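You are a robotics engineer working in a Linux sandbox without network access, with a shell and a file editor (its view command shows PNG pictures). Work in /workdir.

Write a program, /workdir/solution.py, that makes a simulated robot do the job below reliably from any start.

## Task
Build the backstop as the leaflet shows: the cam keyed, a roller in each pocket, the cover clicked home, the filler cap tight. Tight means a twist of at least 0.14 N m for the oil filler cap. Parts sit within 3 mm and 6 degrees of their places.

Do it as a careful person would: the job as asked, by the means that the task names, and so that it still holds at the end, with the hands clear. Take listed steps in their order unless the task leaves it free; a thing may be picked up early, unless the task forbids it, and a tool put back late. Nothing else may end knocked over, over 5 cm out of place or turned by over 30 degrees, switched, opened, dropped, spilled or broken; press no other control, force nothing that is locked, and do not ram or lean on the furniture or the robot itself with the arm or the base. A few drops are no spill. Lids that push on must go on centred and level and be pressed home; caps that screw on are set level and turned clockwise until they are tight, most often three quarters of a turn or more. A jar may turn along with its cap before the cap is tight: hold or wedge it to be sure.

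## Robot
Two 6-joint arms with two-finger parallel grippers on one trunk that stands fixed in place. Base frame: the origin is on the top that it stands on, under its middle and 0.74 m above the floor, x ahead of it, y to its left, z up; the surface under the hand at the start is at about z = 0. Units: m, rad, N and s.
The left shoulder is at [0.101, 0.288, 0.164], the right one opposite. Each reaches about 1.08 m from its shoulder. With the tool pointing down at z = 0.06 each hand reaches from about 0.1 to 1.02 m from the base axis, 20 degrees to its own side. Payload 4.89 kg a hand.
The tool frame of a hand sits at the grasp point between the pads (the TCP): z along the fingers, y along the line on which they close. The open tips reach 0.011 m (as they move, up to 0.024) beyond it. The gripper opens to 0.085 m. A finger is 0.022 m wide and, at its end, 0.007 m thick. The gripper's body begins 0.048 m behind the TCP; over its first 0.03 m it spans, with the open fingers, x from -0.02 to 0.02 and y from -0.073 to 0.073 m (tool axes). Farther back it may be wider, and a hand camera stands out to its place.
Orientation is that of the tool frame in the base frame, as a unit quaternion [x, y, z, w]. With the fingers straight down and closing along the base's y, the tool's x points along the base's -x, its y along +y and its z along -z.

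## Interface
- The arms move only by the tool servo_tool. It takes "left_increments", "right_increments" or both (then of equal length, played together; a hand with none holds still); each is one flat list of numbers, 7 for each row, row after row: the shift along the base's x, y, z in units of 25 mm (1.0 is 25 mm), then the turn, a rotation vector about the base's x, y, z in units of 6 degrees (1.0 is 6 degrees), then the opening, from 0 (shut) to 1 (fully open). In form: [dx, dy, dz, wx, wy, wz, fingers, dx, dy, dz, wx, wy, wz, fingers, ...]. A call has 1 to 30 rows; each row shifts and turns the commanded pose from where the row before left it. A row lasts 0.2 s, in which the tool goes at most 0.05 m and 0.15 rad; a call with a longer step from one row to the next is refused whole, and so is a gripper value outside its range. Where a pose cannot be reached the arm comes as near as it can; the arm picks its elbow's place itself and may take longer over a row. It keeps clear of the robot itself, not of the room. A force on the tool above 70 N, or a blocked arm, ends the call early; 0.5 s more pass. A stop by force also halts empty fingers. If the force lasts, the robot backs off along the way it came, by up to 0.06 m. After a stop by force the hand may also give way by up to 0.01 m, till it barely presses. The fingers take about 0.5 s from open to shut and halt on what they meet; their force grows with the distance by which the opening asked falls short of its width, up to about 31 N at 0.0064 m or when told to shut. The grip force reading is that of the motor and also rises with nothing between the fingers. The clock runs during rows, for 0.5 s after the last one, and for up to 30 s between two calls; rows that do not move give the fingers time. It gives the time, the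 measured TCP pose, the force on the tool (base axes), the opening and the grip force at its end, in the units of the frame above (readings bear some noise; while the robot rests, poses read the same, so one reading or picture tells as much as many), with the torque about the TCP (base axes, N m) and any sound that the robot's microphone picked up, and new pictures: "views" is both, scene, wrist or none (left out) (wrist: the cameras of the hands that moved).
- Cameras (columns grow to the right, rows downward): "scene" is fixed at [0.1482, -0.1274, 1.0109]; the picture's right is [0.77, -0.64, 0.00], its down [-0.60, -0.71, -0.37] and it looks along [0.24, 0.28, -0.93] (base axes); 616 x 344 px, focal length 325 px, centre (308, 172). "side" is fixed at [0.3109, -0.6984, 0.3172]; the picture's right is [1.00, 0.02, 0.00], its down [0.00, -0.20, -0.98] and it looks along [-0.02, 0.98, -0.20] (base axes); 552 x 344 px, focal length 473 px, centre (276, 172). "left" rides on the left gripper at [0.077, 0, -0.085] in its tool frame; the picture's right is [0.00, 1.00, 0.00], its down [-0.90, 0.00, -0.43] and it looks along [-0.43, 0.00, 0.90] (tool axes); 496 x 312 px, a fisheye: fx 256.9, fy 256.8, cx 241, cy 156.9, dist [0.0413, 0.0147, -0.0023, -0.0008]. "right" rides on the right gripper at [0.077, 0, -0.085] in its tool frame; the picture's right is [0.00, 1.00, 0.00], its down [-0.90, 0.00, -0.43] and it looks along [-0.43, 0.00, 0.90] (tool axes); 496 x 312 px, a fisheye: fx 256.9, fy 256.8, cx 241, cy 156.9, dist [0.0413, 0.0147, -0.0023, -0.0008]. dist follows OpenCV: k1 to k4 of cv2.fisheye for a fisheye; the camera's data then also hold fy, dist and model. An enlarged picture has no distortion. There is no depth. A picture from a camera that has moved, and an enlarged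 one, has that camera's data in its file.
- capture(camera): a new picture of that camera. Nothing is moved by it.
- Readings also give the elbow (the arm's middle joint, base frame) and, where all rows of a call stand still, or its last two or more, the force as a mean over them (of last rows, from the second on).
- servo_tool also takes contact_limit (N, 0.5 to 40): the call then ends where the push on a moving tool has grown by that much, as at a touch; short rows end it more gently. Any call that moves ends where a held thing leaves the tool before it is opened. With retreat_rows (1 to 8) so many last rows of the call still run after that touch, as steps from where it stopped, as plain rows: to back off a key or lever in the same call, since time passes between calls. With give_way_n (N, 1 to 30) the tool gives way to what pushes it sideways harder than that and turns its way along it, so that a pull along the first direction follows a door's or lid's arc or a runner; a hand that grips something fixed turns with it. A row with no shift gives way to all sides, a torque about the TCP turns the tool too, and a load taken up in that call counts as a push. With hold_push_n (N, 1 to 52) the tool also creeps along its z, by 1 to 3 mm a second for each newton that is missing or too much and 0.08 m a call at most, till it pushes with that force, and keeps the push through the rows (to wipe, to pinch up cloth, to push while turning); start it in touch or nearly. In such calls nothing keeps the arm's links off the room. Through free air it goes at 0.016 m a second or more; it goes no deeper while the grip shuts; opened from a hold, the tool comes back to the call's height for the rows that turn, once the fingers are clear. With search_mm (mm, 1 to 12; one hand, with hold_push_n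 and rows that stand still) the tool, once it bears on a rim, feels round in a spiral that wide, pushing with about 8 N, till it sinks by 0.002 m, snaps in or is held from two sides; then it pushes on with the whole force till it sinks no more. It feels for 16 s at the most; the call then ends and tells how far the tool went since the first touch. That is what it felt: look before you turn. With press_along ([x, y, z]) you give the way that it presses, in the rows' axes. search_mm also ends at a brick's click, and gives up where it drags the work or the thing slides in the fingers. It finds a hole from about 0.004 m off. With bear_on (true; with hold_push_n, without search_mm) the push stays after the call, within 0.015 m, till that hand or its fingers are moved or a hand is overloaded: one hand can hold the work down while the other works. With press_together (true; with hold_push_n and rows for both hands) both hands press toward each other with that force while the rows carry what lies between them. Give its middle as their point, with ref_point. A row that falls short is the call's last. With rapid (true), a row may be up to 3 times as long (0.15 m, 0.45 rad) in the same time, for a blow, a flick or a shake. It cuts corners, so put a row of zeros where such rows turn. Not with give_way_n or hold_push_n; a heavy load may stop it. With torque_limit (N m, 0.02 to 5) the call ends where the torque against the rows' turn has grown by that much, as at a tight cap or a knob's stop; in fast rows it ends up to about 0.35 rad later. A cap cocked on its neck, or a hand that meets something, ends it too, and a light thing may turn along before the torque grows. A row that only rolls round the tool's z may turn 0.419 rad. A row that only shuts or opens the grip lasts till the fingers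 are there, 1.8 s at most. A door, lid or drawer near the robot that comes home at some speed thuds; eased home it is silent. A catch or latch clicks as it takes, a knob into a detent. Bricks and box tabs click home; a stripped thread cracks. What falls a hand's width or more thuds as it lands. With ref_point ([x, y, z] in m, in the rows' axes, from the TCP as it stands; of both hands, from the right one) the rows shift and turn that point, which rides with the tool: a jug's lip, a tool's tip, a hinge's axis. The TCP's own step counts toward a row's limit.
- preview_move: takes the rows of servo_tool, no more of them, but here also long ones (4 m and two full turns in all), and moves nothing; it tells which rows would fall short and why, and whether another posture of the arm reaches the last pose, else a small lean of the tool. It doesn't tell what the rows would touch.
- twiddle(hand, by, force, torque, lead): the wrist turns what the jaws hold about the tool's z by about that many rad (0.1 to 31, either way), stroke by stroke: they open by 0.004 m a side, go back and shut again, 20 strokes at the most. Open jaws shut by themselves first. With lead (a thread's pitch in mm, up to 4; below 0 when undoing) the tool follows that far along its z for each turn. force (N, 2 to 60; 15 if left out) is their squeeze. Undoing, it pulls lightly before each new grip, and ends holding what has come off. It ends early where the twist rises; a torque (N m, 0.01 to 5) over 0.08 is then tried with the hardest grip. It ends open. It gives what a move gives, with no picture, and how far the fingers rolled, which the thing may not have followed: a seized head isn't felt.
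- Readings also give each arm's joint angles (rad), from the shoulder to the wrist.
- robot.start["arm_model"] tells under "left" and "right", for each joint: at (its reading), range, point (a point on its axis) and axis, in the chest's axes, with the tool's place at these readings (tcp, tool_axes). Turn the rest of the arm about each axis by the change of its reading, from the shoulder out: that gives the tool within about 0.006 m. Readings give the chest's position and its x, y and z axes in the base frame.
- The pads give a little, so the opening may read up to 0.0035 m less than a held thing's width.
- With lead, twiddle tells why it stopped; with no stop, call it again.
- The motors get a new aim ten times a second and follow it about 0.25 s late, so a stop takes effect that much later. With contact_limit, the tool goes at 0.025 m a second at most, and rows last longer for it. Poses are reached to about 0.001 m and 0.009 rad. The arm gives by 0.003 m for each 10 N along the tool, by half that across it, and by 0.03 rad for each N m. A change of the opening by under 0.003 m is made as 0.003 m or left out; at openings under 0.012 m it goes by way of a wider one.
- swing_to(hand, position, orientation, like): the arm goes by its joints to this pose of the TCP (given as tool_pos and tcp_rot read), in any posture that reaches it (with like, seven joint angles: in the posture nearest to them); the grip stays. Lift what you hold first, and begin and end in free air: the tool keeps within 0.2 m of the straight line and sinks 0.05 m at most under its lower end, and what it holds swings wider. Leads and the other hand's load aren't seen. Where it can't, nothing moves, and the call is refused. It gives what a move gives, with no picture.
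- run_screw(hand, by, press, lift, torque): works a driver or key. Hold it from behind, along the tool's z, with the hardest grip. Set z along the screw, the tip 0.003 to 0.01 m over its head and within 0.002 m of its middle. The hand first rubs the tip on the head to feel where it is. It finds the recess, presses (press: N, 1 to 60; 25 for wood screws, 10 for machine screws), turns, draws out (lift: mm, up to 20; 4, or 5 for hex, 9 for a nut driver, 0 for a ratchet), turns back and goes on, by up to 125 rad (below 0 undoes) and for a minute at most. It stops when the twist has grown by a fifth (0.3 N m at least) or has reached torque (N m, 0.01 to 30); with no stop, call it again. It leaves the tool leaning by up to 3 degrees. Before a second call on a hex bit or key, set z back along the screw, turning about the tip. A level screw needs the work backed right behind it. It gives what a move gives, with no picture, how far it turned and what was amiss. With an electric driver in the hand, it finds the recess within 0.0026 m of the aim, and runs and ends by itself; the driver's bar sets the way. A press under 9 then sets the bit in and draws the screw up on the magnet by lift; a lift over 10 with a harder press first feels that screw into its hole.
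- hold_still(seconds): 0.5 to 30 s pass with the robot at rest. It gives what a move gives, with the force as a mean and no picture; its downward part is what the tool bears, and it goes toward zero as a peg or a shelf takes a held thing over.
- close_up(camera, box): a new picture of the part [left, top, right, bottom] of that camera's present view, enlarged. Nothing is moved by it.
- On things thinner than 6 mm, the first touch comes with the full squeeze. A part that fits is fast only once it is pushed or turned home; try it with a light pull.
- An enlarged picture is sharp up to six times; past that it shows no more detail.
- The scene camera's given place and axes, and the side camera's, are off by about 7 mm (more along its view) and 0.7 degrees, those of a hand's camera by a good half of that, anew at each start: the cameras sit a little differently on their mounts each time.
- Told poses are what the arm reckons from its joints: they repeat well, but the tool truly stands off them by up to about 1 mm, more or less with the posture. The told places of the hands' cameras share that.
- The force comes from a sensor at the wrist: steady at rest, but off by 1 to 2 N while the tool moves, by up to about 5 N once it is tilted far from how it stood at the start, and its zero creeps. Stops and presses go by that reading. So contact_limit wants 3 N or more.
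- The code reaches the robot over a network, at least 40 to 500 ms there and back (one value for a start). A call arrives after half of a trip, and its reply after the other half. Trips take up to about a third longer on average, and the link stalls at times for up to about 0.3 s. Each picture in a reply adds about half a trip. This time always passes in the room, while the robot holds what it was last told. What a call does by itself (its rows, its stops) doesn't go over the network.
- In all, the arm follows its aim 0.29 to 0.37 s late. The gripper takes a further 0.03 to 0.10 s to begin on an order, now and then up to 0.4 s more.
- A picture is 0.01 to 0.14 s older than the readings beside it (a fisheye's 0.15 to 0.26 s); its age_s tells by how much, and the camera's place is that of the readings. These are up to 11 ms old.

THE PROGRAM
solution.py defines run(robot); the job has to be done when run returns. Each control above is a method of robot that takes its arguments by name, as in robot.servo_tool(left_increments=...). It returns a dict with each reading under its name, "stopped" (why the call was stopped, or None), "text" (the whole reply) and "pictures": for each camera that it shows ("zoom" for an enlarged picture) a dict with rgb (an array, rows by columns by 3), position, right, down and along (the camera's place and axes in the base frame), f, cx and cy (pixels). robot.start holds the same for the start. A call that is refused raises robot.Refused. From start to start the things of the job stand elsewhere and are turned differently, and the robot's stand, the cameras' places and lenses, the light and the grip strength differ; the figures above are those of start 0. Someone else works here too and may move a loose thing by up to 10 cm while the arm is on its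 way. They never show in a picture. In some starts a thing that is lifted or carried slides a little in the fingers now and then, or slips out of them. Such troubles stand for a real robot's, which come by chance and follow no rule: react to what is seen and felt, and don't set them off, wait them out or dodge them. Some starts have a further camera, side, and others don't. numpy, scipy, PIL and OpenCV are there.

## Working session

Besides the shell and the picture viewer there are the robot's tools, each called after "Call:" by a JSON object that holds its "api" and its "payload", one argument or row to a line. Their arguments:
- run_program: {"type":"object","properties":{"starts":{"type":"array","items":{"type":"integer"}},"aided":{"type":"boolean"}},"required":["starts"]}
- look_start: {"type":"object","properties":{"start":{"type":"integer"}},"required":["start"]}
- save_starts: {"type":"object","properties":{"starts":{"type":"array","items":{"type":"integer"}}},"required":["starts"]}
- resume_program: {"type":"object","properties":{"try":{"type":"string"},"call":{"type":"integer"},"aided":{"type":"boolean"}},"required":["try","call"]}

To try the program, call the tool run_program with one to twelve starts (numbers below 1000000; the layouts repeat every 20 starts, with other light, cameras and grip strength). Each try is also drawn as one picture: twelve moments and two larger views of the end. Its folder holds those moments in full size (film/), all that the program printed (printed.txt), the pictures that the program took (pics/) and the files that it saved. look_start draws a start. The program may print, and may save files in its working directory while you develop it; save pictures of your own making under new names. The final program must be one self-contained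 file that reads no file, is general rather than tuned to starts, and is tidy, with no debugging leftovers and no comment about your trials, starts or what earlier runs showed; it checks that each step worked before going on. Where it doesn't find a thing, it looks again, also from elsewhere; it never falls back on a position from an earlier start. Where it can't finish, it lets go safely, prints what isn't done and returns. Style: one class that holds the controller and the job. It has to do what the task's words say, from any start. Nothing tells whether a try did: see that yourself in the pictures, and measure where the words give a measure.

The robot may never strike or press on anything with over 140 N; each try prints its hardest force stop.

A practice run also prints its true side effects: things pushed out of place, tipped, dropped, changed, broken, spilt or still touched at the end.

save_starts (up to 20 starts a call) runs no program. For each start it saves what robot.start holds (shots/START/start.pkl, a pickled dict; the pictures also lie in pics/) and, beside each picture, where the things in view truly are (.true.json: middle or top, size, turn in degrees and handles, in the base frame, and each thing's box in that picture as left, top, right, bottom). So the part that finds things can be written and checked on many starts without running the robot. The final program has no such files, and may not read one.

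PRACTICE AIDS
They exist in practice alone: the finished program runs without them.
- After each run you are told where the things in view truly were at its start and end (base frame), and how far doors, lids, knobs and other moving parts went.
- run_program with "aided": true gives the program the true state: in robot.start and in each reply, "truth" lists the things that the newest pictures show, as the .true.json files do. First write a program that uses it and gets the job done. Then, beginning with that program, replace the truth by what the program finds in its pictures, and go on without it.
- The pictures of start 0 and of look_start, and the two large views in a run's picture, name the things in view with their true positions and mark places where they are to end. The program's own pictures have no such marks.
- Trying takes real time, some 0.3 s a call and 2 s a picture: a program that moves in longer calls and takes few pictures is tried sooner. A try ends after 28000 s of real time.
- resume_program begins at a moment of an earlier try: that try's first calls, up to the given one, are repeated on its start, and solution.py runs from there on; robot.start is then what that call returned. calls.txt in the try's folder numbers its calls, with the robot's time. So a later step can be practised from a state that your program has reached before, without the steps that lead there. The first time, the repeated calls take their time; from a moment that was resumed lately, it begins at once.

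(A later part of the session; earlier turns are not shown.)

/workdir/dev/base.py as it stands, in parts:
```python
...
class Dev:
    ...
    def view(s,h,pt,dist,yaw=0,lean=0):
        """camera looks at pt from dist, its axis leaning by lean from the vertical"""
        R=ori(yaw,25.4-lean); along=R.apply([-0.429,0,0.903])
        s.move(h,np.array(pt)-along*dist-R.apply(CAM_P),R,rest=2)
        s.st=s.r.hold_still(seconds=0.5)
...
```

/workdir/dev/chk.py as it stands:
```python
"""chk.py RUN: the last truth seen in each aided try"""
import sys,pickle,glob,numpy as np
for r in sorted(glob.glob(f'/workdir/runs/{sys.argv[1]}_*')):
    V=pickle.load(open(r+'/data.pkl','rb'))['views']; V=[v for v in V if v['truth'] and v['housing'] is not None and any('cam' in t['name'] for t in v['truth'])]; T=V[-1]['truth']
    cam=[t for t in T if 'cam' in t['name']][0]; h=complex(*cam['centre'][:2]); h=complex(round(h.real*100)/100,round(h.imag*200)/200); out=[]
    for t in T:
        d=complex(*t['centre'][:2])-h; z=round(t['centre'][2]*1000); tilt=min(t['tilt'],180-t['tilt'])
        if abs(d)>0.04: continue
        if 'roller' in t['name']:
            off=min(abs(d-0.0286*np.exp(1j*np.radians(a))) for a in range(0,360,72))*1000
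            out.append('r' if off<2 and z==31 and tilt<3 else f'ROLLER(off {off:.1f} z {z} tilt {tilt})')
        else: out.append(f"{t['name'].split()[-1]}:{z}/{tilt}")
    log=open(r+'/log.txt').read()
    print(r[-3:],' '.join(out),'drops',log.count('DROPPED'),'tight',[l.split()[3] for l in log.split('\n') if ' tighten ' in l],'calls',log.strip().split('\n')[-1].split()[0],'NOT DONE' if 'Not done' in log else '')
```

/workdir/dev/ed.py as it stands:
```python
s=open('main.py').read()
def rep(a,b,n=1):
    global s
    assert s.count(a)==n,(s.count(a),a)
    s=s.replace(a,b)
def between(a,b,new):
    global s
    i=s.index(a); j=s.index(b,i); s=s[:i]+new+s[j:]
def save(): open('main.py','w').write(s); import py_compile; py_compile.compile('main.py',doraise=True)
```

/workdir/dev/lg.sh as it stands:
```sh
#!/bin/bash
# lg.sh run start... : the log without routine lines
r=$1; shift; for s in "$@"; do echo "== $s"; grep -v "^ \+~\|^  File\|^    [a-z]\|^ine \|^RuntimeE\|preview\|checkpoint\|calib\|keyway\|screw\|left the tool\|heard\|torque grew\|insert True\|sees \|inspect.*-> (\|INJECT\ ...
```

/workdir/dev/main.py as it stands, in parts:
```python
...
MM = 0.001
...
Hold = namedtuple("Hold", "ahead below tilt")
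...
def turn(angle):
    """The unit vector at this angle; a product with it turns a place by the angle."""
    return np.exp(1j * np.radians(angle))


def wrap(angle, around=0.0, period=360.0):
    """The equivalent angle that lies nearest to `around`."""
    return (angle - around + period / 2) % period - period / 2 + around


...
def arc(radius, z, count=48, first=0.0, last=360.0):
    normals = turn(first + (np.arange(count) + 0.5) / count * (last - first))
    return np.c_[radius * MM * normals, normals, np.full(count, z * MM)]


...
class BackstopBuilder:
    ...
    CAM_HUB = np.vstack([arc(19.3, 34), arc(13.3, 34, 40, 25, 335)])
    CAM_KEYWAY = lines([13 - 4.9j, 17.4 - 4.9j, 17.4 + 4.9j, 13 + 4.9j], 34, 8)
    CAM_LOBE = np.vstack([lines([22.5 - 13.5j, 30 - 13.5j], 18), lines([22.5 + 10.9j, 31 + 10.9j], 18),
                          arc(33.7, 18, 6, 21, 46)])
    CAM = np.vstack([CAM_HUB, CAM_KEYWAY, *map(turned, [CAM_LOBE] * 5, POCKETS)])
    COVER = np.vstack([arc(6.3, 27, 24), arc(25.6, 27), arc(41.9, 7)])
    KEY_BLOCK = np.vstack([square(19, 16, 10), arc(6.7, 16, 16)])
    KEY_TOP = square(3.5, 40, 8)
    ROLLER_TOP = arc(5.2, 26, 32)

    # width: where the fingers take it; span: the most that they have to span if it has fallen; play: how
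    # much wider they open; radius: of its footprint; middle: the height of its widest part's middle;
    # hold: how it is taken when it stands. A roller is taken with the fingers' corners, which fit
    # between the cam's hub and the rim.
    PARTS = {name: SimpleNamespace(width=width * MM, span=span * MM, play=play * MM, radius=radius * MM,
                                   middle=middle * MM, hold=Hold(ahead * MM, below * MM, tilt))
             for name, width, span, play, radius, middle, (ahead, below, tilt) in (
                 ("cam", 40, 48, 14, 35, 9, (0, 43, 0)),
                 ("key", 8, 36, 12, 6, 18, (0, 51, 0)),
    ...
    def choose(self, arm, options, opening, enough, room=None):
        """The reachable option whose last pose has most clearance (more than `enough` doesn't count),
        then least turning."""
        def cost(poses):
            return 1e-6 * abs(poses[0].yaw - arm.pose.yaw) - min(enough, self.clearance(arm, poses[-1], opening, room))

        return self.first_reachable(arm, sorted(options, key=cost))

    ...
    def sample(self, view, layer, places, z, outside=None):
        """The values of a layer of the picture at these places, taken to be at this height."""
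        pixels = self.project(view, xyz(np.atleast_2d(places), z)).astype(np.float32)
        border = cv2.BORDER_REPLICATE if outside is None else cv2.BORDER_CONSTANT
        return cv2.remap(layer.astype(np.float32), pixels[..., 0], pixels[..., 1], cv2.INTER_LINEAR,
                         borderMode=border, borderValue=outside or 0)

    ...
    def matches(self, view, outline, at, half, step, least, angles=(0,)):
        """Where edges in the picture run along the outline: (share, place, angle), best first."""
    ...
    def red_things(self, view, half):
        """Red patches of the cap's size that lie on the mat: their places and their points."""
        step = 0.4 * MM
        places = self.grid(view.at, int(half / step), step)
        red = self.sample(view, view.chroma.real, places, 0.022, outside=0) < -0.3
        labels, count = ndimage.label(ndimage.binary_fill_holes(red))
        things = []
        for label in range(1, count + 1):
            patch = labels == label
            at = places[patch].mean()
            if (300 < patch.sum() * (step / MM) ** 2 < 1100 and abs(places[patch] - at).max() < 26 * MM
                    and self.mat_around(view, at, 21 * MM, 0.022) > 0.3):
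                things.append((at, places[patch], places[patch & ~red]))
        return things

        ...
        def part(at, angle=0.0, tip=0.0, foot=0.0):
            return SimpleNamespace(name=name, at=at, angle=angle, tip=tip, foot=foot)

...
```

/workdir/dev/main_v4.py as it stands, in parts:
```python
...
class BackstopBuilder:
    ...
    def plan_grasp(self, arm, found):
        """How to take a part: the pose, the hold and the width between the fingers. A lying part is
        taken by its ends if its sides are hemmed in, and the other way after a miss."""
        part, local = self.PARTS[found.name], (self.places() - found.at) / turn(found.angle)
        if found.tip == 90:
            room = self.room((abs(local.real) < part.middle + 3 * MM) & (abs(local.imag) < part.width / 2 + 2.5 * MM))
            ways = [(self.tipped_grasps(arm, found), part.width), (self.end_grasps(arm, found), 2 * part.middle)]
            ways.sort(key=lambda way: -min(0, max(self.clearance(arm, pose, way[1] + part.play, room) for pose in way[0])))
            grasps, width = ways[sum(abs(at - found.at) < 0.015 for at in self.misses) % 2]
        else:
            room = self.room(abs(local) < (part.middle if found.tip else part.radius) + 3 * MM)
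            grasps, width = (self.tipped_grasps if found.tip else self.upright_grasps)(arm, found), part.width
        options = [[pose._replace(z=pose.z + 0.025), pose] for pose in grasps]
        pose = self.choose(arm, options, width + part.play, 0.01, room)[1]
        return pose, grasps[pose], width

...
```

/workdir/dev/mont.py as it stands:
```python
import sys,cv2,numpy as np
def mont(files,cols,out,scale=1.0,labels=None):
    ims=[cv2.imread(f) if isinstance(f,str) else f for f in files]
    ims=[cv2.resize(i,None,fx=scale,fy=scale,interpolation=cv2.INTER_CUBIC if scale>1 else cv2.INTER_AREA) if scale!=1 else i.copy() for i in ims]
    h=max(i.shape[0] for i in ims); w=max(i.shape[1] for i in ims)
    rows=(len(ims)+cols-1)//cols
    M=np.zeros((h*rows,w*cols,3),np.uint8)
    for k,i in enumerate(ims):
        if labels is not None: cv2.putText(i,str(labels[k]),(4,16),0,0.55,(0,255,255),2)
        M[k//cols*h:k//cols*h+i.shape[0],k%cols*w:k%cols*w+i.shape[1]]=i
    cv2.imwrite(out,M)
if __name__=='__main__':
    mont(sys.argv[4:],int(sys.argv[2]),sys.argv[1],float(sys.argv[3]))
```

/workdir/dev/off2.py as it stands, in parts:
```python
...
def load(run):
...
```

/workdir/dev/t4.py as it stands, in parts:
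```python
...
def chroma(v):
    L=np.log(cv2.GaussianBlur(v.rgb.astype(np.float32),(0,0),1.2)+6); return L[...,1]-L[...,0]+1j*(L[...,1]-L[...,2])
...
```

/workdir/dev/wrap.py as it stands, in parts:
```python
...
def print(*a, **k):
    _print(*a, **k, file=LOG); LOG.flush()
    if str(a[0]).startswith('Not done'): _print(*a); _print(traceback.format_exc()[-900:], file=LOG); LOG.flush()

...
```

Call:
{"api": "run_program", "payload": {
  "starts": [481,482,483,484,485,490,491,492,493,494],
  "aided": true
}}

```text
start 481: the program ran to its end; ended at 996 s after 599 calls; force stops 0; side effects: none; picture: runs/050_start481/film.png
truly, at the start (base frame, m): star cam middle [0.223, 0.202, 0.017], turned 146.0 degrees; black shaft key middle [0.38, 0.215, 0.022], turned -90.0 degrees; clutch roller middle [0.302, 0.25, 0.013], turned -51.0 degrees; clutch roller middle [0.202, 0.071, 0.013], turned -19.0 degrees; clutch roller middle [0.335, 0.211, 0.013], turned -87.0 degrees; clutch roller middle [0.357, -0.12, 0.013], turned -40.0 degrees; clutch roller middle [0.333, -0.03, 0.013], turned -108.0 degrees; backstop cover middle [0.353, 0.375, 0.014], turned -110.0 degrees; oil filler cap middle [0.307, -0.289, 0.012], turned 33.0 degrees; wire brush middle [0.61, 0.495, 0.02], turned -110.0 degrees; backstop leaflet middle [0.586, 0.066, 0.133], turned -90.0 degrees; masking tape middle [0.59, -0.305, 0.013], turned -90.0 degrees
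truly, at the end (base frame, m): star cam middle [0.34, 0.095, 0.035], turned -90.0 degrees; black shaft key middle [0.328, 0.095, 0.042], turned -91.0 degrees; clutch roller middle [0.349, 0.122, 0.031], turned 112.0 degrees; clutch roller middle [0.316, 0.079, 0.031], turned -25.0 degrees; clutch roller middle [0.317, 0.112, 0.031], turned -132.0 degrees; clutch roller middle [0.369, 0.095, 0.031], turned -128.0 degrees; clutch roller middle [0.349, 0.068, 0.031], turned 36.0 degrees; backstop cover middle [0.34, 0.095, 0.058], turned 154.0 degrees; oil filler cap middle [0.34, 0.095, 0.075], turned -153.0 degrees; wire brush middle [0.61, 0.495, 0.02], turned -110.0 degrees; masking tape middle [0.59, -0.305, 0.013], turned -90.0 degrees

start 482: the program ran to its end; ended at 1058 s after 552 calls; force stops 0; side effects: none; picture: runs/050_start482/film.png
truly, at the start (base frame, m): star cam middle [0.33, 0.43, 0.017], turned -171.0 degrees; black shaft key middle [0.38, 0.165, 0.022], turned -90.0 degrees; clutch roller middle [0.266, 0.26, 0.013], turned -130.0 degrees; clutch roller middle [0.467, 0.112, 0.013], turned 139.0 degrees; clutch roller middle [0.401, -0.059, 0.013], turned -40.0 degrees; clutch roller middle [0.15, 0.014, 0.013], turned -49.0 degrees; clutch roller middle [0.045, -0.142, 0.013], turned -143.0 degrees; backstop cover middle [0.377, 0.263, 0.014], turned -64.0 degrees; oil filler cap middle [0.373, -0.174, 0.012], turned 54.0 degrees; wire brush middle [0.61, 0.445, 0.02], turned -110.0 degrees; backstop leaflet middle [0.599, 0.03, 0.133], turned -87.0 degrees; masking tape middle [0.59, -0.355, 0.013], turned -90.0 degrees
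truly, at the end (base frame, m): star cam middle [0.339, 0.045, 0.035], turned -90.0 degrees; black shaft key middle [0.327, 0.045, 0.042], turned -90.0 degrees; clutch roller middle [0.317, 0.062, 0.031], turned 153.0 degrees; clutch roller middle [0.368, 0.044, 0.031], turned 102.0 degrees; clutch roller middle [0.349, 0.072, 0.031], turned -76.0 degrees; clutch roller middle [0.317, 0.028, 0.031], turned -92.0 degrees; clutch roller middle [0.348, 0.018, 0.031], turned -15.0 degrees; backstop cover middle [0.34, 0.045, 0.058], turned -67.0 degrees; oil filler cap middle [0.34, 0.045, 0.075], turned -79.0 degrees; wire brush middle [0.61, 0.445, 0.02], turned -110.0 degrees; masking tape middle [0.59, -0.355, 0.013], turned -90.0 degrees

start 483: the program ran to its end; ended at 822 s after 464 calls; force stops 0; side effects: none; picture: runs/050_start483/film.png
truly, at the start (base frame, m): star cam middle [0.223, 0.086, 0.017], turned -95.0 degrees; black shaft key middle [0.43, 0.215, 0.022], turned -90.0 degrees; clutch roller middle [0.525, 0.065, 0.013], turned 70.0 degrees; clutch roller middle [0.463, 0.024, 0.013], turned -137.0 degrees; clutch roller middle [0.496, -0.091, 0.013], turned 13.0 degrees; clutch roller middle [0.489, 0.064, 0.013], turned -159.0 degrees; clutch roller middle [0.171, -0.095, 0.013], turned 157.0 degrees; backstop cover middle [0.48, 0.383, 0.014], turned -8.0 degrees; oil filler cap middle [0.229, -0.064, 0.012], turned 175.0 degrees; backstop leaflet middle [0.656, 0.03, 0.133], turned -88.0 degrees; masking tape middle [0.64, -0.305, 0.013], turned -90.0 degrees; wire brush middle [0.66, 0.495, 0.02], turned -110.0 degrees
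truly, at the end (base frame, m): star cam middle [0.389, 0.095, 0.035], turned -90.0 degrees; black shaft key middle [0.377, 0.095, 0.042], turned -89.0 degrees; clutch roller middle [0.398, 0.068, 0.031], turned 48.0 degrees; clutch roller middle [0.367, 0.078, 0.031], turned -76.0 degrees; clutch roller middle [0.399, 0.122, 0.031], turned -63.0 degrees; clutch roller middle [0.419, 0.094, 0.031], turned -153.0 degrees; clutch roller middle [0.367, 0.112, 0.031], turned 174.0 degrees; backstop cover middle [0.39, 0.095, 0.058], turned -15.0 degrees; oil filler cap middle [0.39, 0.095, 0.075], turned -18.0 degrees; wire brush middle [0.66, 0.495, 0.02], turned -110.0 degrees

start 484: the program ran to its end; ended at 716 s after 460 calls; force stops 0; side effects: none; picture: runs/050_start484/film.png
truly, at the start (base frame, m): star cam middle [0.239, 0.173, 0.017], turned -65.0 degrees; black shaft key middle [0.43, 0.215, 0.022], turned -90.0 degrees; clutch roller middle [0.24, 0.027, 0.013], turned 75.0 degrees; clutch roller middle [0.368, 0.223, 0.013], turned -61.0 degrees; clutch roller middle [0.294, -0.066, 0.013], turned -34.0 degrees; clutch roller middle [0.464, -0.238, 0.013], turned 34.0 degrees; clutch roller middle [0.404, -0.015, 0.013], turned -174.0 degrees; backstop cover middle [0.271, 0.412, 0.014], turned 88.0 degrees; oil filler cap middle [0.42, -0.185, 0.012], turned -62.0 degrees; backstop leaflet middle [0.584, 0.085, 0.133], turned -88.0 degrees; masking tape middle [0.64, -0.305, 0.013], turned -90.0 degrees; wire brush middle [0.66, 0.495, 0.02], turned -110.0 degrees
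truly, at the end (base frame, m): star cam middle [0.39, 0.095, 0.035], turned -89.0 degrees; black shaft key middle [0.378, 0.095, 0.042], turned -89.0 degrees; clutch roller middle [0.367, 0.079, 0.031], turned 19.0 degrees; clutch roller middle [0.4, 0.122, 0.031], turned 106.0 degrees; clutch roller middle [0.368, 0.114, 0.031], turned -51.0 degrees; clutch roller middle [0.419, 0.094, 0.031], turned -55.0 degrees; clutch roller middle [0.399, 0.068, 0.031], turned 12.0 degrees; backstop cover middle [0.39, 0.095, 0.058], turned 85.0 degrees; oil filler cap middle [0.39, 0.095, 0.075], turned -162.0 degrees

start 485: the program ran to its end; ended at 940 s after 468 calls; force stops 0; side effects: none; picture: runs/050_start485/film.png
truly, at the start (base frame, m): star cam middle [0.233, 0.162, 0.017], turned 81.0 degrees; black shaft key middle [0.43, 0.215, 0.022], turned -90.0 degrees; clutch roller middle [0.525, 0.0, 0.013], turned -102.0 degrees; clutch roller middle [0.526, 0.048, 0.013], turned 119.0 degrees; clutch roller middle [0.153, -0.218, 0.013], turned -131.0 degrees; clutch roller middle [0.347, -0.043, 0.013], turned -43.0 degrees; clutch roller middle [0.4, -0.006, 0.013], turned -7.0 degrees; backstop cover middle [0.352, 0.3, 0.014], turned 147.0 degrees; oil filler cap middle [0.226, 0.035, 0.012], turned 29.0 degrees; backstop leaflet middle [0.662, 0.135, 0.133], turned -90.0 degrees; masking tape middle [0.64, -0.305, 0.013], turned -90.0 degrees; wire brush middle [0.66, 0.495, 0.02], turned -110.0 degrees
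truly, at the end (base frame, m): star cam middle [0.389, 0.095, 0.035], turned -90.0 degrees; black shaft key middle [0.378, 0.095, 0.042], turned -90.0 degrees; clutch roller middle [0.399, 0.068, 0.031], turned -89.0 degrees; clutch roller middle [0.419, 0.094, 0.031], turned -145.0 degrees; clutch roller middle [0.367, 0.112, 0.031], turned -163.0 degrees; clutch roller middle [0.399, 0.122, 0.031], turned 55.0 degrees; clutch roller middle [0.367, 0.079, 0.031], turned 86.0 degrees; backstop cover middle [0.39, 0.095, 0.058], turned 140.0 degrees; oil filler cap middle [0.39, 0.095, 0.075], turned 37.0 degrees; wire brush middle [0.66, 0.495, 0.02], turned -110.0 degrees

start 490: the program ran to its end; ended at 772 s after 468 calls; force stops 0; side effects: none; picture: runs/050_start490/film.png
truly, at the start (base frame, m): star cam middle [0.375, -0.009, 0.017], turned 45.0 degrees; black shaft key middle [0.43, 0.215, 0.022], turned -90.0 degrees; clutch roller middle [0.226, 0.198, 0.013], turned 123.0 degrees; clutch roller middle [0.482, -0.201, 0.013], turned 50.0 degrees; clutch roller middle [0.307, 0.2, 0.013], turned -89.0 degrees; clutch roller middle [0.481, 0.052, 0.013], turned 174.0 degrees; clutch roller middle [0.272, -0.108, 0.013], turned 127.0 degrees; backstop cover middle [0.497, 0.402, 0.014], turned 127.0 degrees; oil filler cap middle [0.259, 0.137, 0.012], turned -170.0 degrees; wire brush middle [0.66, 0.495, 0.02], turned -110.0 degrees; backstop leaflet middle [0.618, 0.088, 0.133], turned -88.0 degrees; masking tape middle [0.64, -0.305, 0.013], turned -90.0 degrees
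truly, at the end (base frame, m): star cam middle [0.389, 0.095, 0.035], turned -90.0 degrees; black shaft key middle [0.378, 0.095, 0.042], turned -90.0 degrees; clutch roller middle [0.366, 0.079, 0.031], turned 117.0 degrees; clutch roller middle [0.399, 0.122, 0.031], turned 31.0 degrees; clutch roller middle [0.367, 0.112, 0.031], turned -174.0 degrees; clutch roller middle [0.419, 0.095, 0.031], turned -179.0 degrees; clutch roller middle [0.398, 0.068, 0.031], turned 68.0 degrees; backstop cover middle [0.39, 0.095, 0.058], turned 123.0 degrees; oil filler cap middle [0.39, 0.095, 0.075], turned -161.0 degrees; wire brush middle [0.66, 0.495, 0.02], turned -110.0 degrees

start 491: the program ran to its end; ended at 870 s after 486 calls; force stops 0; side effects: none; picture: runs/050_start491/film.png
truly, at the start (base frame, m): star cam middle [0.218, 0.168, 0.017], turned 46.0 degrees; black shaft key middle [0.38, 0.165, 0.022], turned -90.0 degrees; clutch roller middle [0.368, 0.194, 0.013], turned -27.0 degrees; clutch roller middle [0.367, -0.167, 0.013], turned -55.0 degrees; clutch roller middle [0.32, -0.204, 0.013], turned -13.0 degrees; clutch roller middle [0.426, -0.206, 0.013], turned 30.0 degrees; clutch roller middle [0.163, -0.136, 0.013], turned 17.0 degrees; backstop cover middle [0.28, 0.309, 0.014], turned 152.0 degrees; oil filler cap middle [0.455, -0.122, 0.012], turned 130.0 degrees; backstop leaflet middle [0.605, 0.036, 0.133], turned -87.0 degrees; masking tape middle [0.59, -0.355, 0.013], turned -90.0 degrees; wire brush middle [0.61, 0.445, 0.02], turned -110.0 degrees
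truly, at the end (base frame, m): star cam middle [0.339, 0.045, 0.035], turned -89.0 degrees; black shaft key middle [0.327, 0.045, 0.042], turned -89.0 degrees; clutch roller middle [0.349, 0.073, 0.031], turned -67.0 degrees; clutch roller middle [0.349, 0.018, 0.031], turned 145.0 degrees; clutch roller middle [0.369, 0.044, 0.031], turned -163.0 degrees; clutch roller middle [0.318, 0.063, 0.031], turned 83.0 degrees; clutch roller middle [0.317, 0.028, 0.031], turned 45.0 degrees; backstop cover middle [0.34, 0.045, 0.058], turned 145.0 degrees; oil filler cap middle [0.34, 0.045, 0.075], turned 37.0 degrees; masking tape middle [0.59, -0.355, 0.013], turned -90.0 degrees

start 492: the program ran to its end; ended at 1191 s after 726 calls; force stops 0; side effects: none; picture: runs/050_start492/film.png
truly, at the start (base frame, m): star cam middle [0.257, 0.216, 0.017], turned -175.0 degrees; black shaft key middle [0.38, 0.165, 0.022], turned -90.0 degrees; clutch roller middle [0.185, -0.186, 0.013], turned 164.0 degrees; clutch roller middle [0.218, 0.092, 0.013], turned -68.0 degrees; clutch roller middle [0.172, 0.044, 0.013], turned -37.0 degrees; clutch roller middle [0.462, 0.07, 0.013], turned -86.0 degrees; clutch roller middle [0.197, -0.099, 0.013], turned -3.0 degrees; backstop cover middle [0.351, 0.346, 0.014], turned -50.0 degrees; oil filler cap middle [0.375, -0.2, 0.012], turned -21.0 degrees; masking tape middle [0.59, -0.355, 0.013], turned -90.0 degrees; backstop leaflet middle [0.603, 0.013, 0.133], turned -86.0 degrees; wire brush middle [0.61, 0.445, 0.02], turned -110.0 degrees
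truly, at the end (base frame, m): star cam middle [0.339, 0.045, 0.035], turned -90.0 degrees; black shaft key middle [0.327, 0.045, 0.042], turned -90.0 degrees; clutch roller middle [0.349, 0.073, 0.031], turned -147.0 degrees; clutch roller middle [0.317, 0.062, 0.031], turned -158.0 degrees; clutch roller middle [0.317, 0.028, 0.031], turned -44.0 degrees; clutch roller middle [0.369, 0.044, 0.031], turned 168.0 degrees; clutch roller middle [0.349, 0.018, 0.031], turned 99.0 degrees; backstop cover middle [0.34, 0.045, 0.058], turned -54.0 degrees; oil filler cap middle [0.34, 0.045, 0.075], turned 151.0 degrees; wire brush middle [0.61, 0.445, 0.02], turned -110.0 degrees; masking tape middle [0.59, -0.355, 0.013], turned -90.0 degrees

start 493: the program ran to its end; ended at 1011 s after 552 calls; force stops 0; side effects: none; picture: runs/050_start493/film.png
truly, at the start (base frame, m): star cam middle [0.34, 0.238, 0.017], turned 89.0 degrees; black shaft key middle [0.43, 0.215, 0.022], turned -90.0 degrees; clutch roller middle [0.136, -0.165, 0.013], turned -41.0 degrees; clutch roller middle [0.51, 0.214, 0.013], turned -138.0 degrees; clutch roller middle [0.436, -0.199, 0.013], turned 89.0 degrees; clutch roller middle [0.38, -0.224, 0.013], turned 161.0 degrees; clutch roller middle [0.221, -0.057, 0.013], turned 17.0 degrees; backstop cover middle [0.454, 0.306, 0.014], turned -102.0 degrees; oil filler cap middle [0.484, -0.101, 0.012], turned 99.0 degrees; backstop leaflet middle [0.649, 0.036, 0.133], turned -87.0 degrees; masking tape middle [0.64, -0.305, 0.013], turned -90.0 degrees; wire brush middle [0.66, 0.495, 0.02], turned -110.0 degrees
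truly, at the end (base frame, m): star cam middle [0.389, 0.095, 0.035], turned -90.0 degrees; black shaft key middle [0.377, 0.095, 0.042], turned -89.0 degrees; clutch roller middle [0.398, 0.067, 0.031], turned 109.0 degrees; clutch roller middle [0.399, 0.122, 0.031], turned -106.0 degrees; clutch roller middle [0.419, 0.095, 0.031], turned -7.0 degrees; clutch roller middle [0.367, 0.113, 0.031], turned -145.0 degrees; clutch roller middle [0.367, 0.079, 0.031], turned 45.0 degrees; backstop cover middle [0.39, 0.095, 0.058], turned -107.0 degrees; oil filler cap middle [0.39, 0.095, 0.075], turned -3.0 degrees; wire brush middle [0.66, 0.495, 0.02], turned -110.0 degrees

start 494: the program ran to its end; ended at 1104 s after 709 calls; force stops 0; side effects: none; picture: runs/050_start494/film.png
truly, at the start (base frame, m): star cam middle [0.228, -0.012, 0.017], turned 92.0 degrees; black shaft key middle [0.43, 0.215, 0.022], turned -90.0 degrees; clutch roller middle [0.277, -0.24, 0.013], turned -113.0 degrees; clutch roller middle [0.477, -0.146, 0.013], turned 18.0 degrees; clutch roller middle [0.232, -0.222, 0.013], turned -69.0 degrees; clutch roller middle [0.497, 0.015, 0.013], turned -57.0 degrees; clutch roller middle [0.492, 0.095, 0.013], turned -144.0 degrees; backstop cover middle [0.454, 0.339, 0.014], turned -152.0 degrees; oil filler cap middle [0.41, -0.211, 0.012], turned 46.0 degrees; backstop leaflet middle [0.659, 0.062, 0.133], turned -91.0 degrees; masking tape middle [0.64, -0.305, 0.013], turned -90.0 degrees
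truly, at the end (base frame, m): star cam middle [0.389, 0.095, 0.035], turned -90.0 degrees; black shaft key middle [0.377, 0.095, 0.042], turned -90.0 degrees; clutch roller middle [0.367, 0.112, 0.031], turned -176.0 degrees; clutch roller middle [0.399, 0.122, 0.031], turned 147.0 degrees; clutch roller middle [0.366, 0.079, 0.031], turned -13.0 degrees; clutch roller middle [0.399, 0.068, 0.031], turned -43.0 degrees; clutch roller middle [0.418, 0.095, 0.031], turned -54.0 degrees; backstop cover middle [0.39, 0.095, 0.058], turned -155.0 degrees; oil filler cap middle [0.39, 0.095, 0.075], turned -139.0 degrees; wire brush middle [0.66, 0.495, 0.02], turned -110.0 degrees
```

```bash
cd /workdir/dev && python chk.py 050 && W=1100 ./lg.sh 050 481 482 492 493 494
```

```text
481 cam:35/0 key:42/1 r r r r r cover:58/0 cap:79/0 drops 1 tight ['0.347'] calls [599] 
482 cam:35/0 key:42/1 r r r r r cover:58/0 cap:79/0 drops 0 tight ['0.24'] calls [552] 
483 cam:35/0 key:42/1 r r r r r cover:58/0 cap:79/0 drops 0 tight ['0.32'] calls [464] 
484 cam:35/0 key:42/0 r r ROLLER(off 2.5 z 31 tilt 0) r r cover:58/0 cap:79/0 drops 0 tight ['0.25'] calls [460] 
485 cam:35/0 key:42/1 r r r r r cover:58/0 cap:79/0 drops 0 tight ['0.363'] calls [468] 
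490 cam:35/0 key:42/1 r r r r r cover:58/0 cap:79/0 drops 0 tight ['0.287'] calls [468] 
491 cam:35/0 key:42/2 r r r r r cover:58/0 cap:79/0 drops 1 tight ['0.27'] calls [486] 
492 cam:35/0 key:42/1 r r r r r cover:58/0 cap:79/0 drops 3 tight ['0.31'] calls [726] 
493 cam:35/0 key:42/1 r r r r r cover:58/0 cap:79/0 drops 0 tight ['0.323'] calls [552] 
494 cam:35/0 key:42/0 r r r r r cover:58/0 cap:79/0 drops 0 tight ['0.247'] calls [709] 
== 481
82 install cam|103 got t0
install key|137 got t0
install roller|166 got t35
install roller|204 got t35
install roller|240 got t35
install roller|279 got t35
install roller|316 got t35
install cover|357 got t0|384 pinch cover True at (1,-1) n 14953 tilt 0 z 76 open 0.0528|391 down(140,-4)t0|409 got t0|411 DROP|=(-105,-63) r 123 z 0.014 tilt 0|472 got t0
install cap|513 got t0|587 tighten 0.347 28 0.43 [0.5 0.2 6.8]|599 end|

== 482
83 install cam|102 got t0
install key|148 got t0
install roller|182 got t35
install roller|218 got t35
install roller|268 got t35
install roller|303 pick roller False tilt 35 open 0.022|318 got t35
install roller|345 no(356,441)|368 got t-30|375 down(452,-172)t60|389 got t35
install cover|428 got t0
install cap|468 got t0|541 tighten 0.24 24 0.26 [ 0.4 -1.1  7.9]|552 end|

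== 492
82 install cam|100 got t0
install key|131 got t0
install roller|165 got t35
install roller|197 DROP|240 got t35
install roller|274 got t35
install roller|311 got t35|314 DROP|=(-56,-158) r 168 z 0.017 tilt 90|339 no(275,520)|344 no(265,233)|349 no(247,233)|354 no(226,226)|359 no(282,225)|408 got t35
install roller|440 no(80,253)|449 no(385,182)|460 pinch roller False at (46,136) n 81 tilt 0 z 41 open 0.0261|470 no(280,-114)|480 pinch roller True at (-52,-159) n 81 tilt 0 z 41 open 0.0113|486 down(164,-124)t0|502 got t50|505 DROP|566 got t35
install cover|605 got t0
install cap|641 got t0|715 tighten 0.31 28 0.41 [-0.2 -1.   4.5]|726 end|

== 493
82 install cam|102 got t0
install key|134 no(420,-66)|151 got t0
install roller|186 got t35
install roller|222 got t35
install roller|260 got t35
install roller|295 got t35
install roller|332 got t35
install cover|368 got t0
install cap|413 pick cap False tilt 0 open 0.0408|418 no(484,-100)|467 got t0|540 tighten 0.323 28 0.43 [-1.9  0.8  6.2]|552 end|

== 494
82 install cam|104 pick cam False tilt 0 open 0.0545|109 no(227,-11)|114 no(411,-210)|167 got t0
install key|202 got t0
install roller|234 got t35
install roller|270 got t35
install roller|304 pick roller False tilt 35 open 0.022|319 got t35
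install roller|355 got t35
install roller|397 no(277,74)|402 no(243,68)|407 no(295,44)|412 no(271,20)|417 no(204,5)|422 no(242,1)|429 no(257,-14)|434 no(234,-40)|439 no(477,-145)|448 no(75,-249)|487 no(347,-150)|497 pinch roller True at (-42,-246) n 81 tilt 0 z 25 open 0.026|503 down(428,-148)t0|519 got t-30|525 down(500,-220)t60|539 got t35
install cover|585 got t0
install cap|623 got t0|697 tighten 0.247 28 0.34 [-0.5 -1.4  4.8]|709 end|
```

```bash
cd /workdir/runs && sed -n '/install cover/,/install cap/p' 050_start481/log.txt | cut -c1-170; echo; grep "sees\|install" 050_start484/log.txt | cut -c1-120; python - <<'EOF'
import pickle,numpy as np
V=pickle.load(open('/workdir/runs/050_start484/data.pkl','rb'))['views']
for v in V:
    if v['truth'] and v['housing'] is not None:
        rs=[(round((complex(*t['centre'][:2])-(0.39+0.095j)).real*1000,1),round((complex(*t['centre'][:2])-(0.39+0.095j)).imag*1000,1)) for t in v['truth'] if 'roller' in t['name'] and abs(complex(*t['centre'][:2])-(0.39+0.095j))<0.04]
        if rs: print(v['n'],v['tag'],sorted(rs))
EOF
```

```text
[335] t=535 install cover
[347] t=560 inspect left cover (353.0,376.0) -> ('(353.2,375.1)', 0.0, 0.0, 0.0)
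[357] t=575 pick cover True yaw -7 tilt 0 open 0.0528
[362] t=585 insert True foot 48.0 open 0.0528 F [-2.2  1.8  4.4]
[369] t=593 sees False ('(-0.4,0.2)', -0.0, 0.31)
[384] t=621 pinch cover True at (1.8,-1.3) n 14953 yaw -97 tilt 0 z 76 open 0.0528
[391] t=639 put_down (140.0,-4.0) tcp z 30 yaw 161 tilt 0 foot -20.0
[396] t=644 sees False ('(5.4,-2.1)', -0.0, 0.28)
[401] t=650 inspect right cover (140.0,-4.0) -> ('(141.8,-2.4)', 0.0, 0.0, 0.0)
[409] t=662 pick cover True yaw 171 tilt 0 open 0.0524
   [410] 665.0 STOP servo_tool: stopped in row 11 (right hand): the held thing left the tool; the commanded pose is now th
[411] t=666 DROPPED at (283.4,67.0) 154
      truth backstop cover from housing (-105.8,-63.3) r 123 z 0.014 tilt 0 yaw 159.0
[424] t=687 sees False ('(-0.9,5.7)', 0.0, 0.3)
[465] t=754 inspect left cover (233.2,37.1) -> ('(233.5,32.4)', 0.0, 0.0, 0.0)
[472] t=765 pick cover True yaw -5 tilt 0 open 0.0528
[477] t=774 insert True foot 45.9 open 0.0528 F [0.4 0.2 0.5]
[484] t=781 sees True ('(-0.1,0.1)', -0.0, 0.71)
   [488] heard: snap
[489] t=791 press 71.3 38 proud 0.0
[489] t=791 install cap

[82] t=119 install cam
[114] t=173 sees True ('(-0.3,0.4)', 180.3, 1.0)
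[114] t=173 install key
[141] t=213 install roller
[174] t=259 sees True ('(0.4,0.1)', 9.3, 1.0)
[174] t=259 install roller
[210] t=308 sees True ('(0.1,0.2)', 20.1, 1.0)
[210] t=308 install roller
[248] t=367 sees True ('(0.8,-0.3)', 9.8, 1.0)
[248] t=367 install roller
[284] t=418 sees True ('(0.5,1.8)', 8.6, 1.0)
[284] t=418 install roller
[322] t=472 sees True ('(0.4,-0.3)', 9.0, 1.0)
[322] t=472 install cover
[353] t=526 sees True ('(-0.0,-0.3)', -0.0, 0.79)
[358] t=536 install cap
174 roller_after [(10.0, 27.0)]
179 overview [(10.0, 27.0)]
184 roller [(10.0, 27.0)]
210 roller_after [(-23.0, -16.0), (10.0, 27.0)]
214 overview [(-23.0, -16.0), (10.0, 27.0)]
221 roller [(-23.0, -16.0), (10.0, 27.0)]
248 roller_after [(-23.0, -16.0), (9.0, -27.0), (10.0, 27.0)]
253 overview [(-23.0, -16.0), (9.0, -27.0), (10.0, 27.0)]
258 roller [(-23.0, -16.0), (9.0, -27.0), (10.0, 27.0)]
284 roller_after [(-23.0, -16.0), (-22.0, 19.0), (9.0, -27.0), (10.0, 27.0)]
288 overview [(-23.0, -16.0), (-22.0, 19.0), (9.0, -27.0), (10.0, 27.0)]
293 roller [(-23.0, -16.0), (-22.0, 19.0), (9.0, -27.0), (10.0, 27.0)]
322 roller_after [(-23.0, -16.0), (-22.0, 19.0), (9.0, -27.0), (10.0, 27.0), (29.0, -1.0)]
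327 overview [(-23.0, -16.0), (-22.0, 19.0), (9.0, -27.0), (10.0, 27.0), (29.0, -1.0)]
334 cover [(-23.0, -16.0), (-22.0, 19.0), (9.0, -27.0), (10.0, 27.0), (29.0, -1.0)]
353 cover_after [(-23.0, -16.0), (-22.0, 19.0), (9.0, -27.0), (10.0, 27.0), (29.0, -1.0)]
362 overview [(-23.0, -16.0), (-22.0, 19.0), (9.0, -27.0), (10.0, 27.0), (29.0, -1.0)]
367 cap [(-23.0, -16.0), (-22.0, 19.0), (9.0, -27.0), (10.0, 27.0), (29.0, -1.0)]
391 cap_after [(-23.0, -16.0), (-22.0, 19.0), (9.0, -27.0), (10.0, 27.0), (29.0, -1.0)]
```

```bash
cd /workdir/dev && cat off2.py | head -60; python - <<'EOF'
import pickle,numpy as np,cv2
V=pickle.load(open('/workdir/runs/050_start481/data.pkl','rb'))['views']
ims=[]
for v in V:
    if v['n'] in range(365,376) or v['n'] in range(482,486):
        print(v['n'],v['tag'],[(t['name'],t['centre'],t['tilt']) for t in v['truth'] if 'cover' in t['name']])
        ims.append(cv2.resize(v['rgb'][...,::-1],(500,500)))
cv2.imwrite('a.png',np.hstack(ims))
EOF
```

```text
"""load debug-run views"""
import sys,pickle,glob,time; sys.path.insert(0,'/workdir/dev')
from main import *
from mont import mont
np.set_printoptions(precision=2,suppress=True,linewidth=200)
def load(run):
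    run=run if run.startswith('/') else '/workdir/runs/'+run
    d=pickle.load(open(run+'/data.pkl','rb')); s=int(run.split('start')[-1])%20
    st=pickle.load(open(f'/workdir/shots/{s}/start.pkl','rb'))
    b=BackstopBuilder(SimpleNamespace(start=st)); A={a.name:a for a in b.arms}; views=[]
    for v in d['views']:
        a=A[v['hand']]
        if v['housing'] is not None: a.mount,a.floor,a.housing,a.mat=v['mount'],v['floor'],v['housing'],v['mat']; b.housing=v['housing']; b.keyway=v['keyway']
        w=b.make_view(a,v,np.array(v['tool_pos']),v['at']); w.tag=v['tag']; w.rgb=v['rgb']; w.raw=v; w.n=v['n']; views.append(w)
    return b,views
def bgr(v): return cv2.cvtColor(v.rgb,cv2.COLOR_RGB2BGR)
def draw(b,v,outline,at,angle=0,im=None,col=(0,0,255)):
    im=bgr(v) if im is None else im
    for p in b.project(v,xyz(at+outline[:,0]*turn(angle),outline[:,2])): cv2.circle(im,tuple(np.rint(p*8).astype(int)),8,col,-1,shift=3)
    return im
369 cover_after [('backstop cover', [0.34, 0.095, 0.061], 4)]
375 overview [('backstop cover', [0.34, 0.095, 0.061], 4)]
484 cover_after [('backstop cover', [0.34, 0.095, 0.059], 0)]
```

View /workdir/dev/a.png

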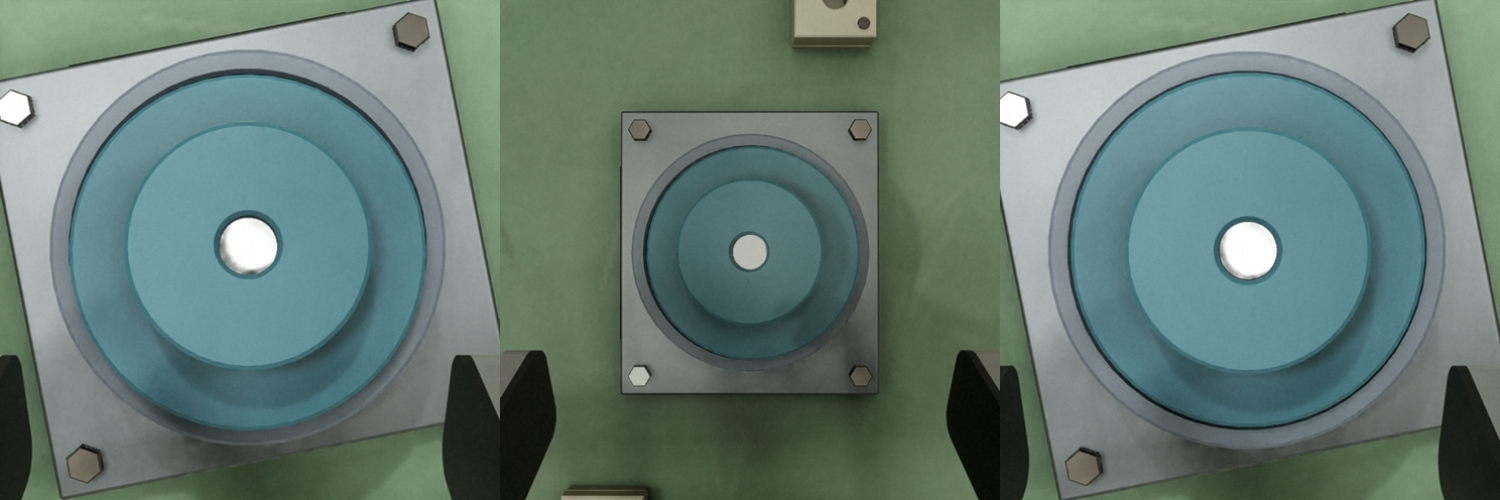

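```bash
cd /workdir/dev && awk 'length>120 {print FILENAME": "FNR": "length}' main.py; python -m pyflakes main.py 2>&1 | head; awk 'length>120 {print FNR": "$0}' main.py
```

```text
main.py: 682: 136
main.py: 767: 126
main.py: 871: 125
main.py: 909: 121
main.py: 926: 126
main.py: 938: 121
main.py: 950: 123
main.py: 1105: 122
main.py: 1286: 125
python3.13: No module named pyflakes
682:             if max(45 * MM ** 2, 0.8 * part.radius ** 2) < patch.sum() * step ** 2 < 25 * part.radius ** 2 and mat[patch].mean() < 0.85:
767:                 tiles = [(0.42 + 0.36j, 0.44 + 0.43j, 90), (0.45 + 0.11j, 0.44 + 0.18j, 90), (0.17 + 0.11j, 0.24 + 0.18j, 90)]
871:             yaws = [yaw for yaw in wrap(found.angle, self.keyway, 90) + 180 * np.arange(-3, 4) if yaws[0] <= yaw <= yaws[-1]]
909:             goal = self.choose(arm, [[pose._replace(z=pose.z + 0.025), pose] for pose in grasps], opening, 0.01, room)[1]
926:                 hold = Hold(hold.ahead + ((goal.at - pose.at) / turn(pose.yaw)).real, hold.below + pose.z - goal.z, hold.tilt)
938:         edge = np.r_[np.linspace(-12, 12, 7) + 24.5j, 12 + 1j * np.arange(0, 24, 4), -12 + 1j * np.arange(0, 24, 4)] * MM
950:                 cost = pose.z + heights.min() + 0.3 * extent + (0.4 + tilt / 30) * abs(aside) + (tilt / 7 + 8 * again) * MM
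1105:         found = [(share, at) for view in views for share, at, _ in self.matches(view, self.HOUSING, view.at, 0.2, MM, 0.6)
1286:         if np.mean(self.sample(view, view.chroma.real, arm.housing + 12 * MM * turn(np.arange(36) * 10), 0.09) < -0.3) < 0.8:
```

```bash
cd /workdir/dev && cat > e65.py <<'EOF'
exec(open('ed.py').read())
rep('''            if max(45 * MM ** 2, 0.8 * part.radius ** 2) < patch.sum() * step ** 2 < 25 * part.radius ** 2 and mat[patch].mean() < 0.85:
''','''            area = patch.sum() * step ** 2
            if max(45 * MM ** 2, 0.8 * part.radius ** 2) < area < 25 * part.radius ** 2 and mat[patch].mean() < 0.85:
''')
rep('''                tiles = [(0.42 + 0.36j, 0.44 + 0.43j, 90), (0.45 + 0.11j, 0.44 + 0.18j, 90), (0.17 + 0.11j, 0.24 + 0.18j, 90)]
''','''                tiles = [(0.42 + 0.36j, 0.44 + 0.43j, 90), (0.45 + 0.11j, 0.44 + 0.18j, 90),
                         (0.17 + 0.11j, 0.24 + 0.18j, 90)]
''')
rep('''            yaws = [yaw for yaw in wrap(found.angle, self.keyway, 90) + 180 * np.arange(-3, 4) if yaws[0] <= yaw <= yaws[-1]]
''','''            across = wrap(found.angle, self.keyway, 90) + 180 * np.arange(-3, 4)
            yaws = across[(yaws[0] <= across) & (across <= yaws[-1])]
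''')
rep('''            goal = self.choose(arm, [[pose._replace(z=pose.z + 0.025), pose] for pose in grasps], opening, 0.01, room)[1]
''','''            options = [[pose._replace(z=pose.z + 0.025), pose] for pose in grasps]
            goal = self.choose(arm, options, opening, 0.01, room)[1]
''')
rep('''                hold = Hold(hold.ahead + ((goal.at - pose.at) / turn(pose.yaw)).real, hold.below + pose.z - goal.z, hold.tilt)
''','''                short = ((goal.at - pose.at) / turn(pose.yaw)).real
                hold = Hold(hold.ahead + short, hold.below + pose.z - goal.z, hold.tilt)
''')
rep('''        edge = np.r_[np.linspace(-12, 12, 7) + 24.5j, 12 + 1j * np.arange(0, 24, 4), -12 + 1j * np.arange(0, 24, 4)] * MM
''','''        flank = 1j * np.arange(0, 24, 4)
        edge = np.r_[np.linspace(-12, 12, 7) + 24.5j, flank + 12, flank - 12] * MM
''')
rep('''                cost = pose.z + heights.min() + 0.3 * extent + (0.4 + tilt / 30) * abs(aside) + (tilt / 7 + 8 * again) * MM
                options.append((cost + 2e-6 * abs(yaw - arm.pose.yaw), pose, width))
''','''                cost = pose.z + heights.min() + 0.3 * extent + (0.4 + tilt / 30) * abs(aside)
                cost += (tilt / 7 + 8 * again + abs(yaw - arm.pose.yaw) / 500) * MM
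                options.append((cost, pose, width))
''')
rep('''        found = [(share, at) for view in views for share, at, _ in self.matches(view, self.HOUSING, view.at, 0.2, MM, 0.6)
''','''        found = [(share, at) for view in views
                 for share, at, _ in self.matches(view, self.HOUSING, view.at, 0.2, MM, 0.6)
''')
rep('''        if np.mean(self.sample(view, view.chroma.real, arm.housing + 12 * MM * turn(np.arange(36) * 10), 0.09) < -0.3) < 0.8:
''','''        head = arm.housing + 12 * MM * turn(np.arange(36) * 10)
        if np.mean(self.sample(view, view.chroma.real, head, 0.09) < self.RED) < 0.8:
''')
rep('''places, 0.022, outside=0) < -0.3''','''places, 0.022, outside=0) < self.RED''')
rep('''    ROLLER_TOP = arc(5.2, 26, 32)
''','''    ROLLER_TOP = arc(5.2, 26, 32)
    RED = -0.3                   # the cap's green is less than this, as a logarithm of its share of red
''')
save()
EOF
python e65.py; awk 'length>120 {print FNR": "$0}' main.py; python mock.py | tail -3; grep -n "RED" main.py
```

```text
cover False (0.404-0.34j) 0.2
roller False (0.38-0.292j) 0.1
roller False (0.38-0.292j) 0.2
117:    RED = -0.3                   # the cap's green is less than this, as a logarithm of its share of red
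655:        red = self.sample(view, view.chroma.real, places, 0.022, outside=0) < self.RED
1296:        if np.mean(self.sample(view, view.chroma.real, head, 0.09) < self.RED) < 0.8:
```

```bash
cd /workdir/dev && sed -i "s|# the cap's green is less than this, as a logarithm of its share of red|# on the cap, log(green / red) is below this|" main.py && cp main.py main_v8.py && cp main.py ../solution.py
```

```text
(no output)
```

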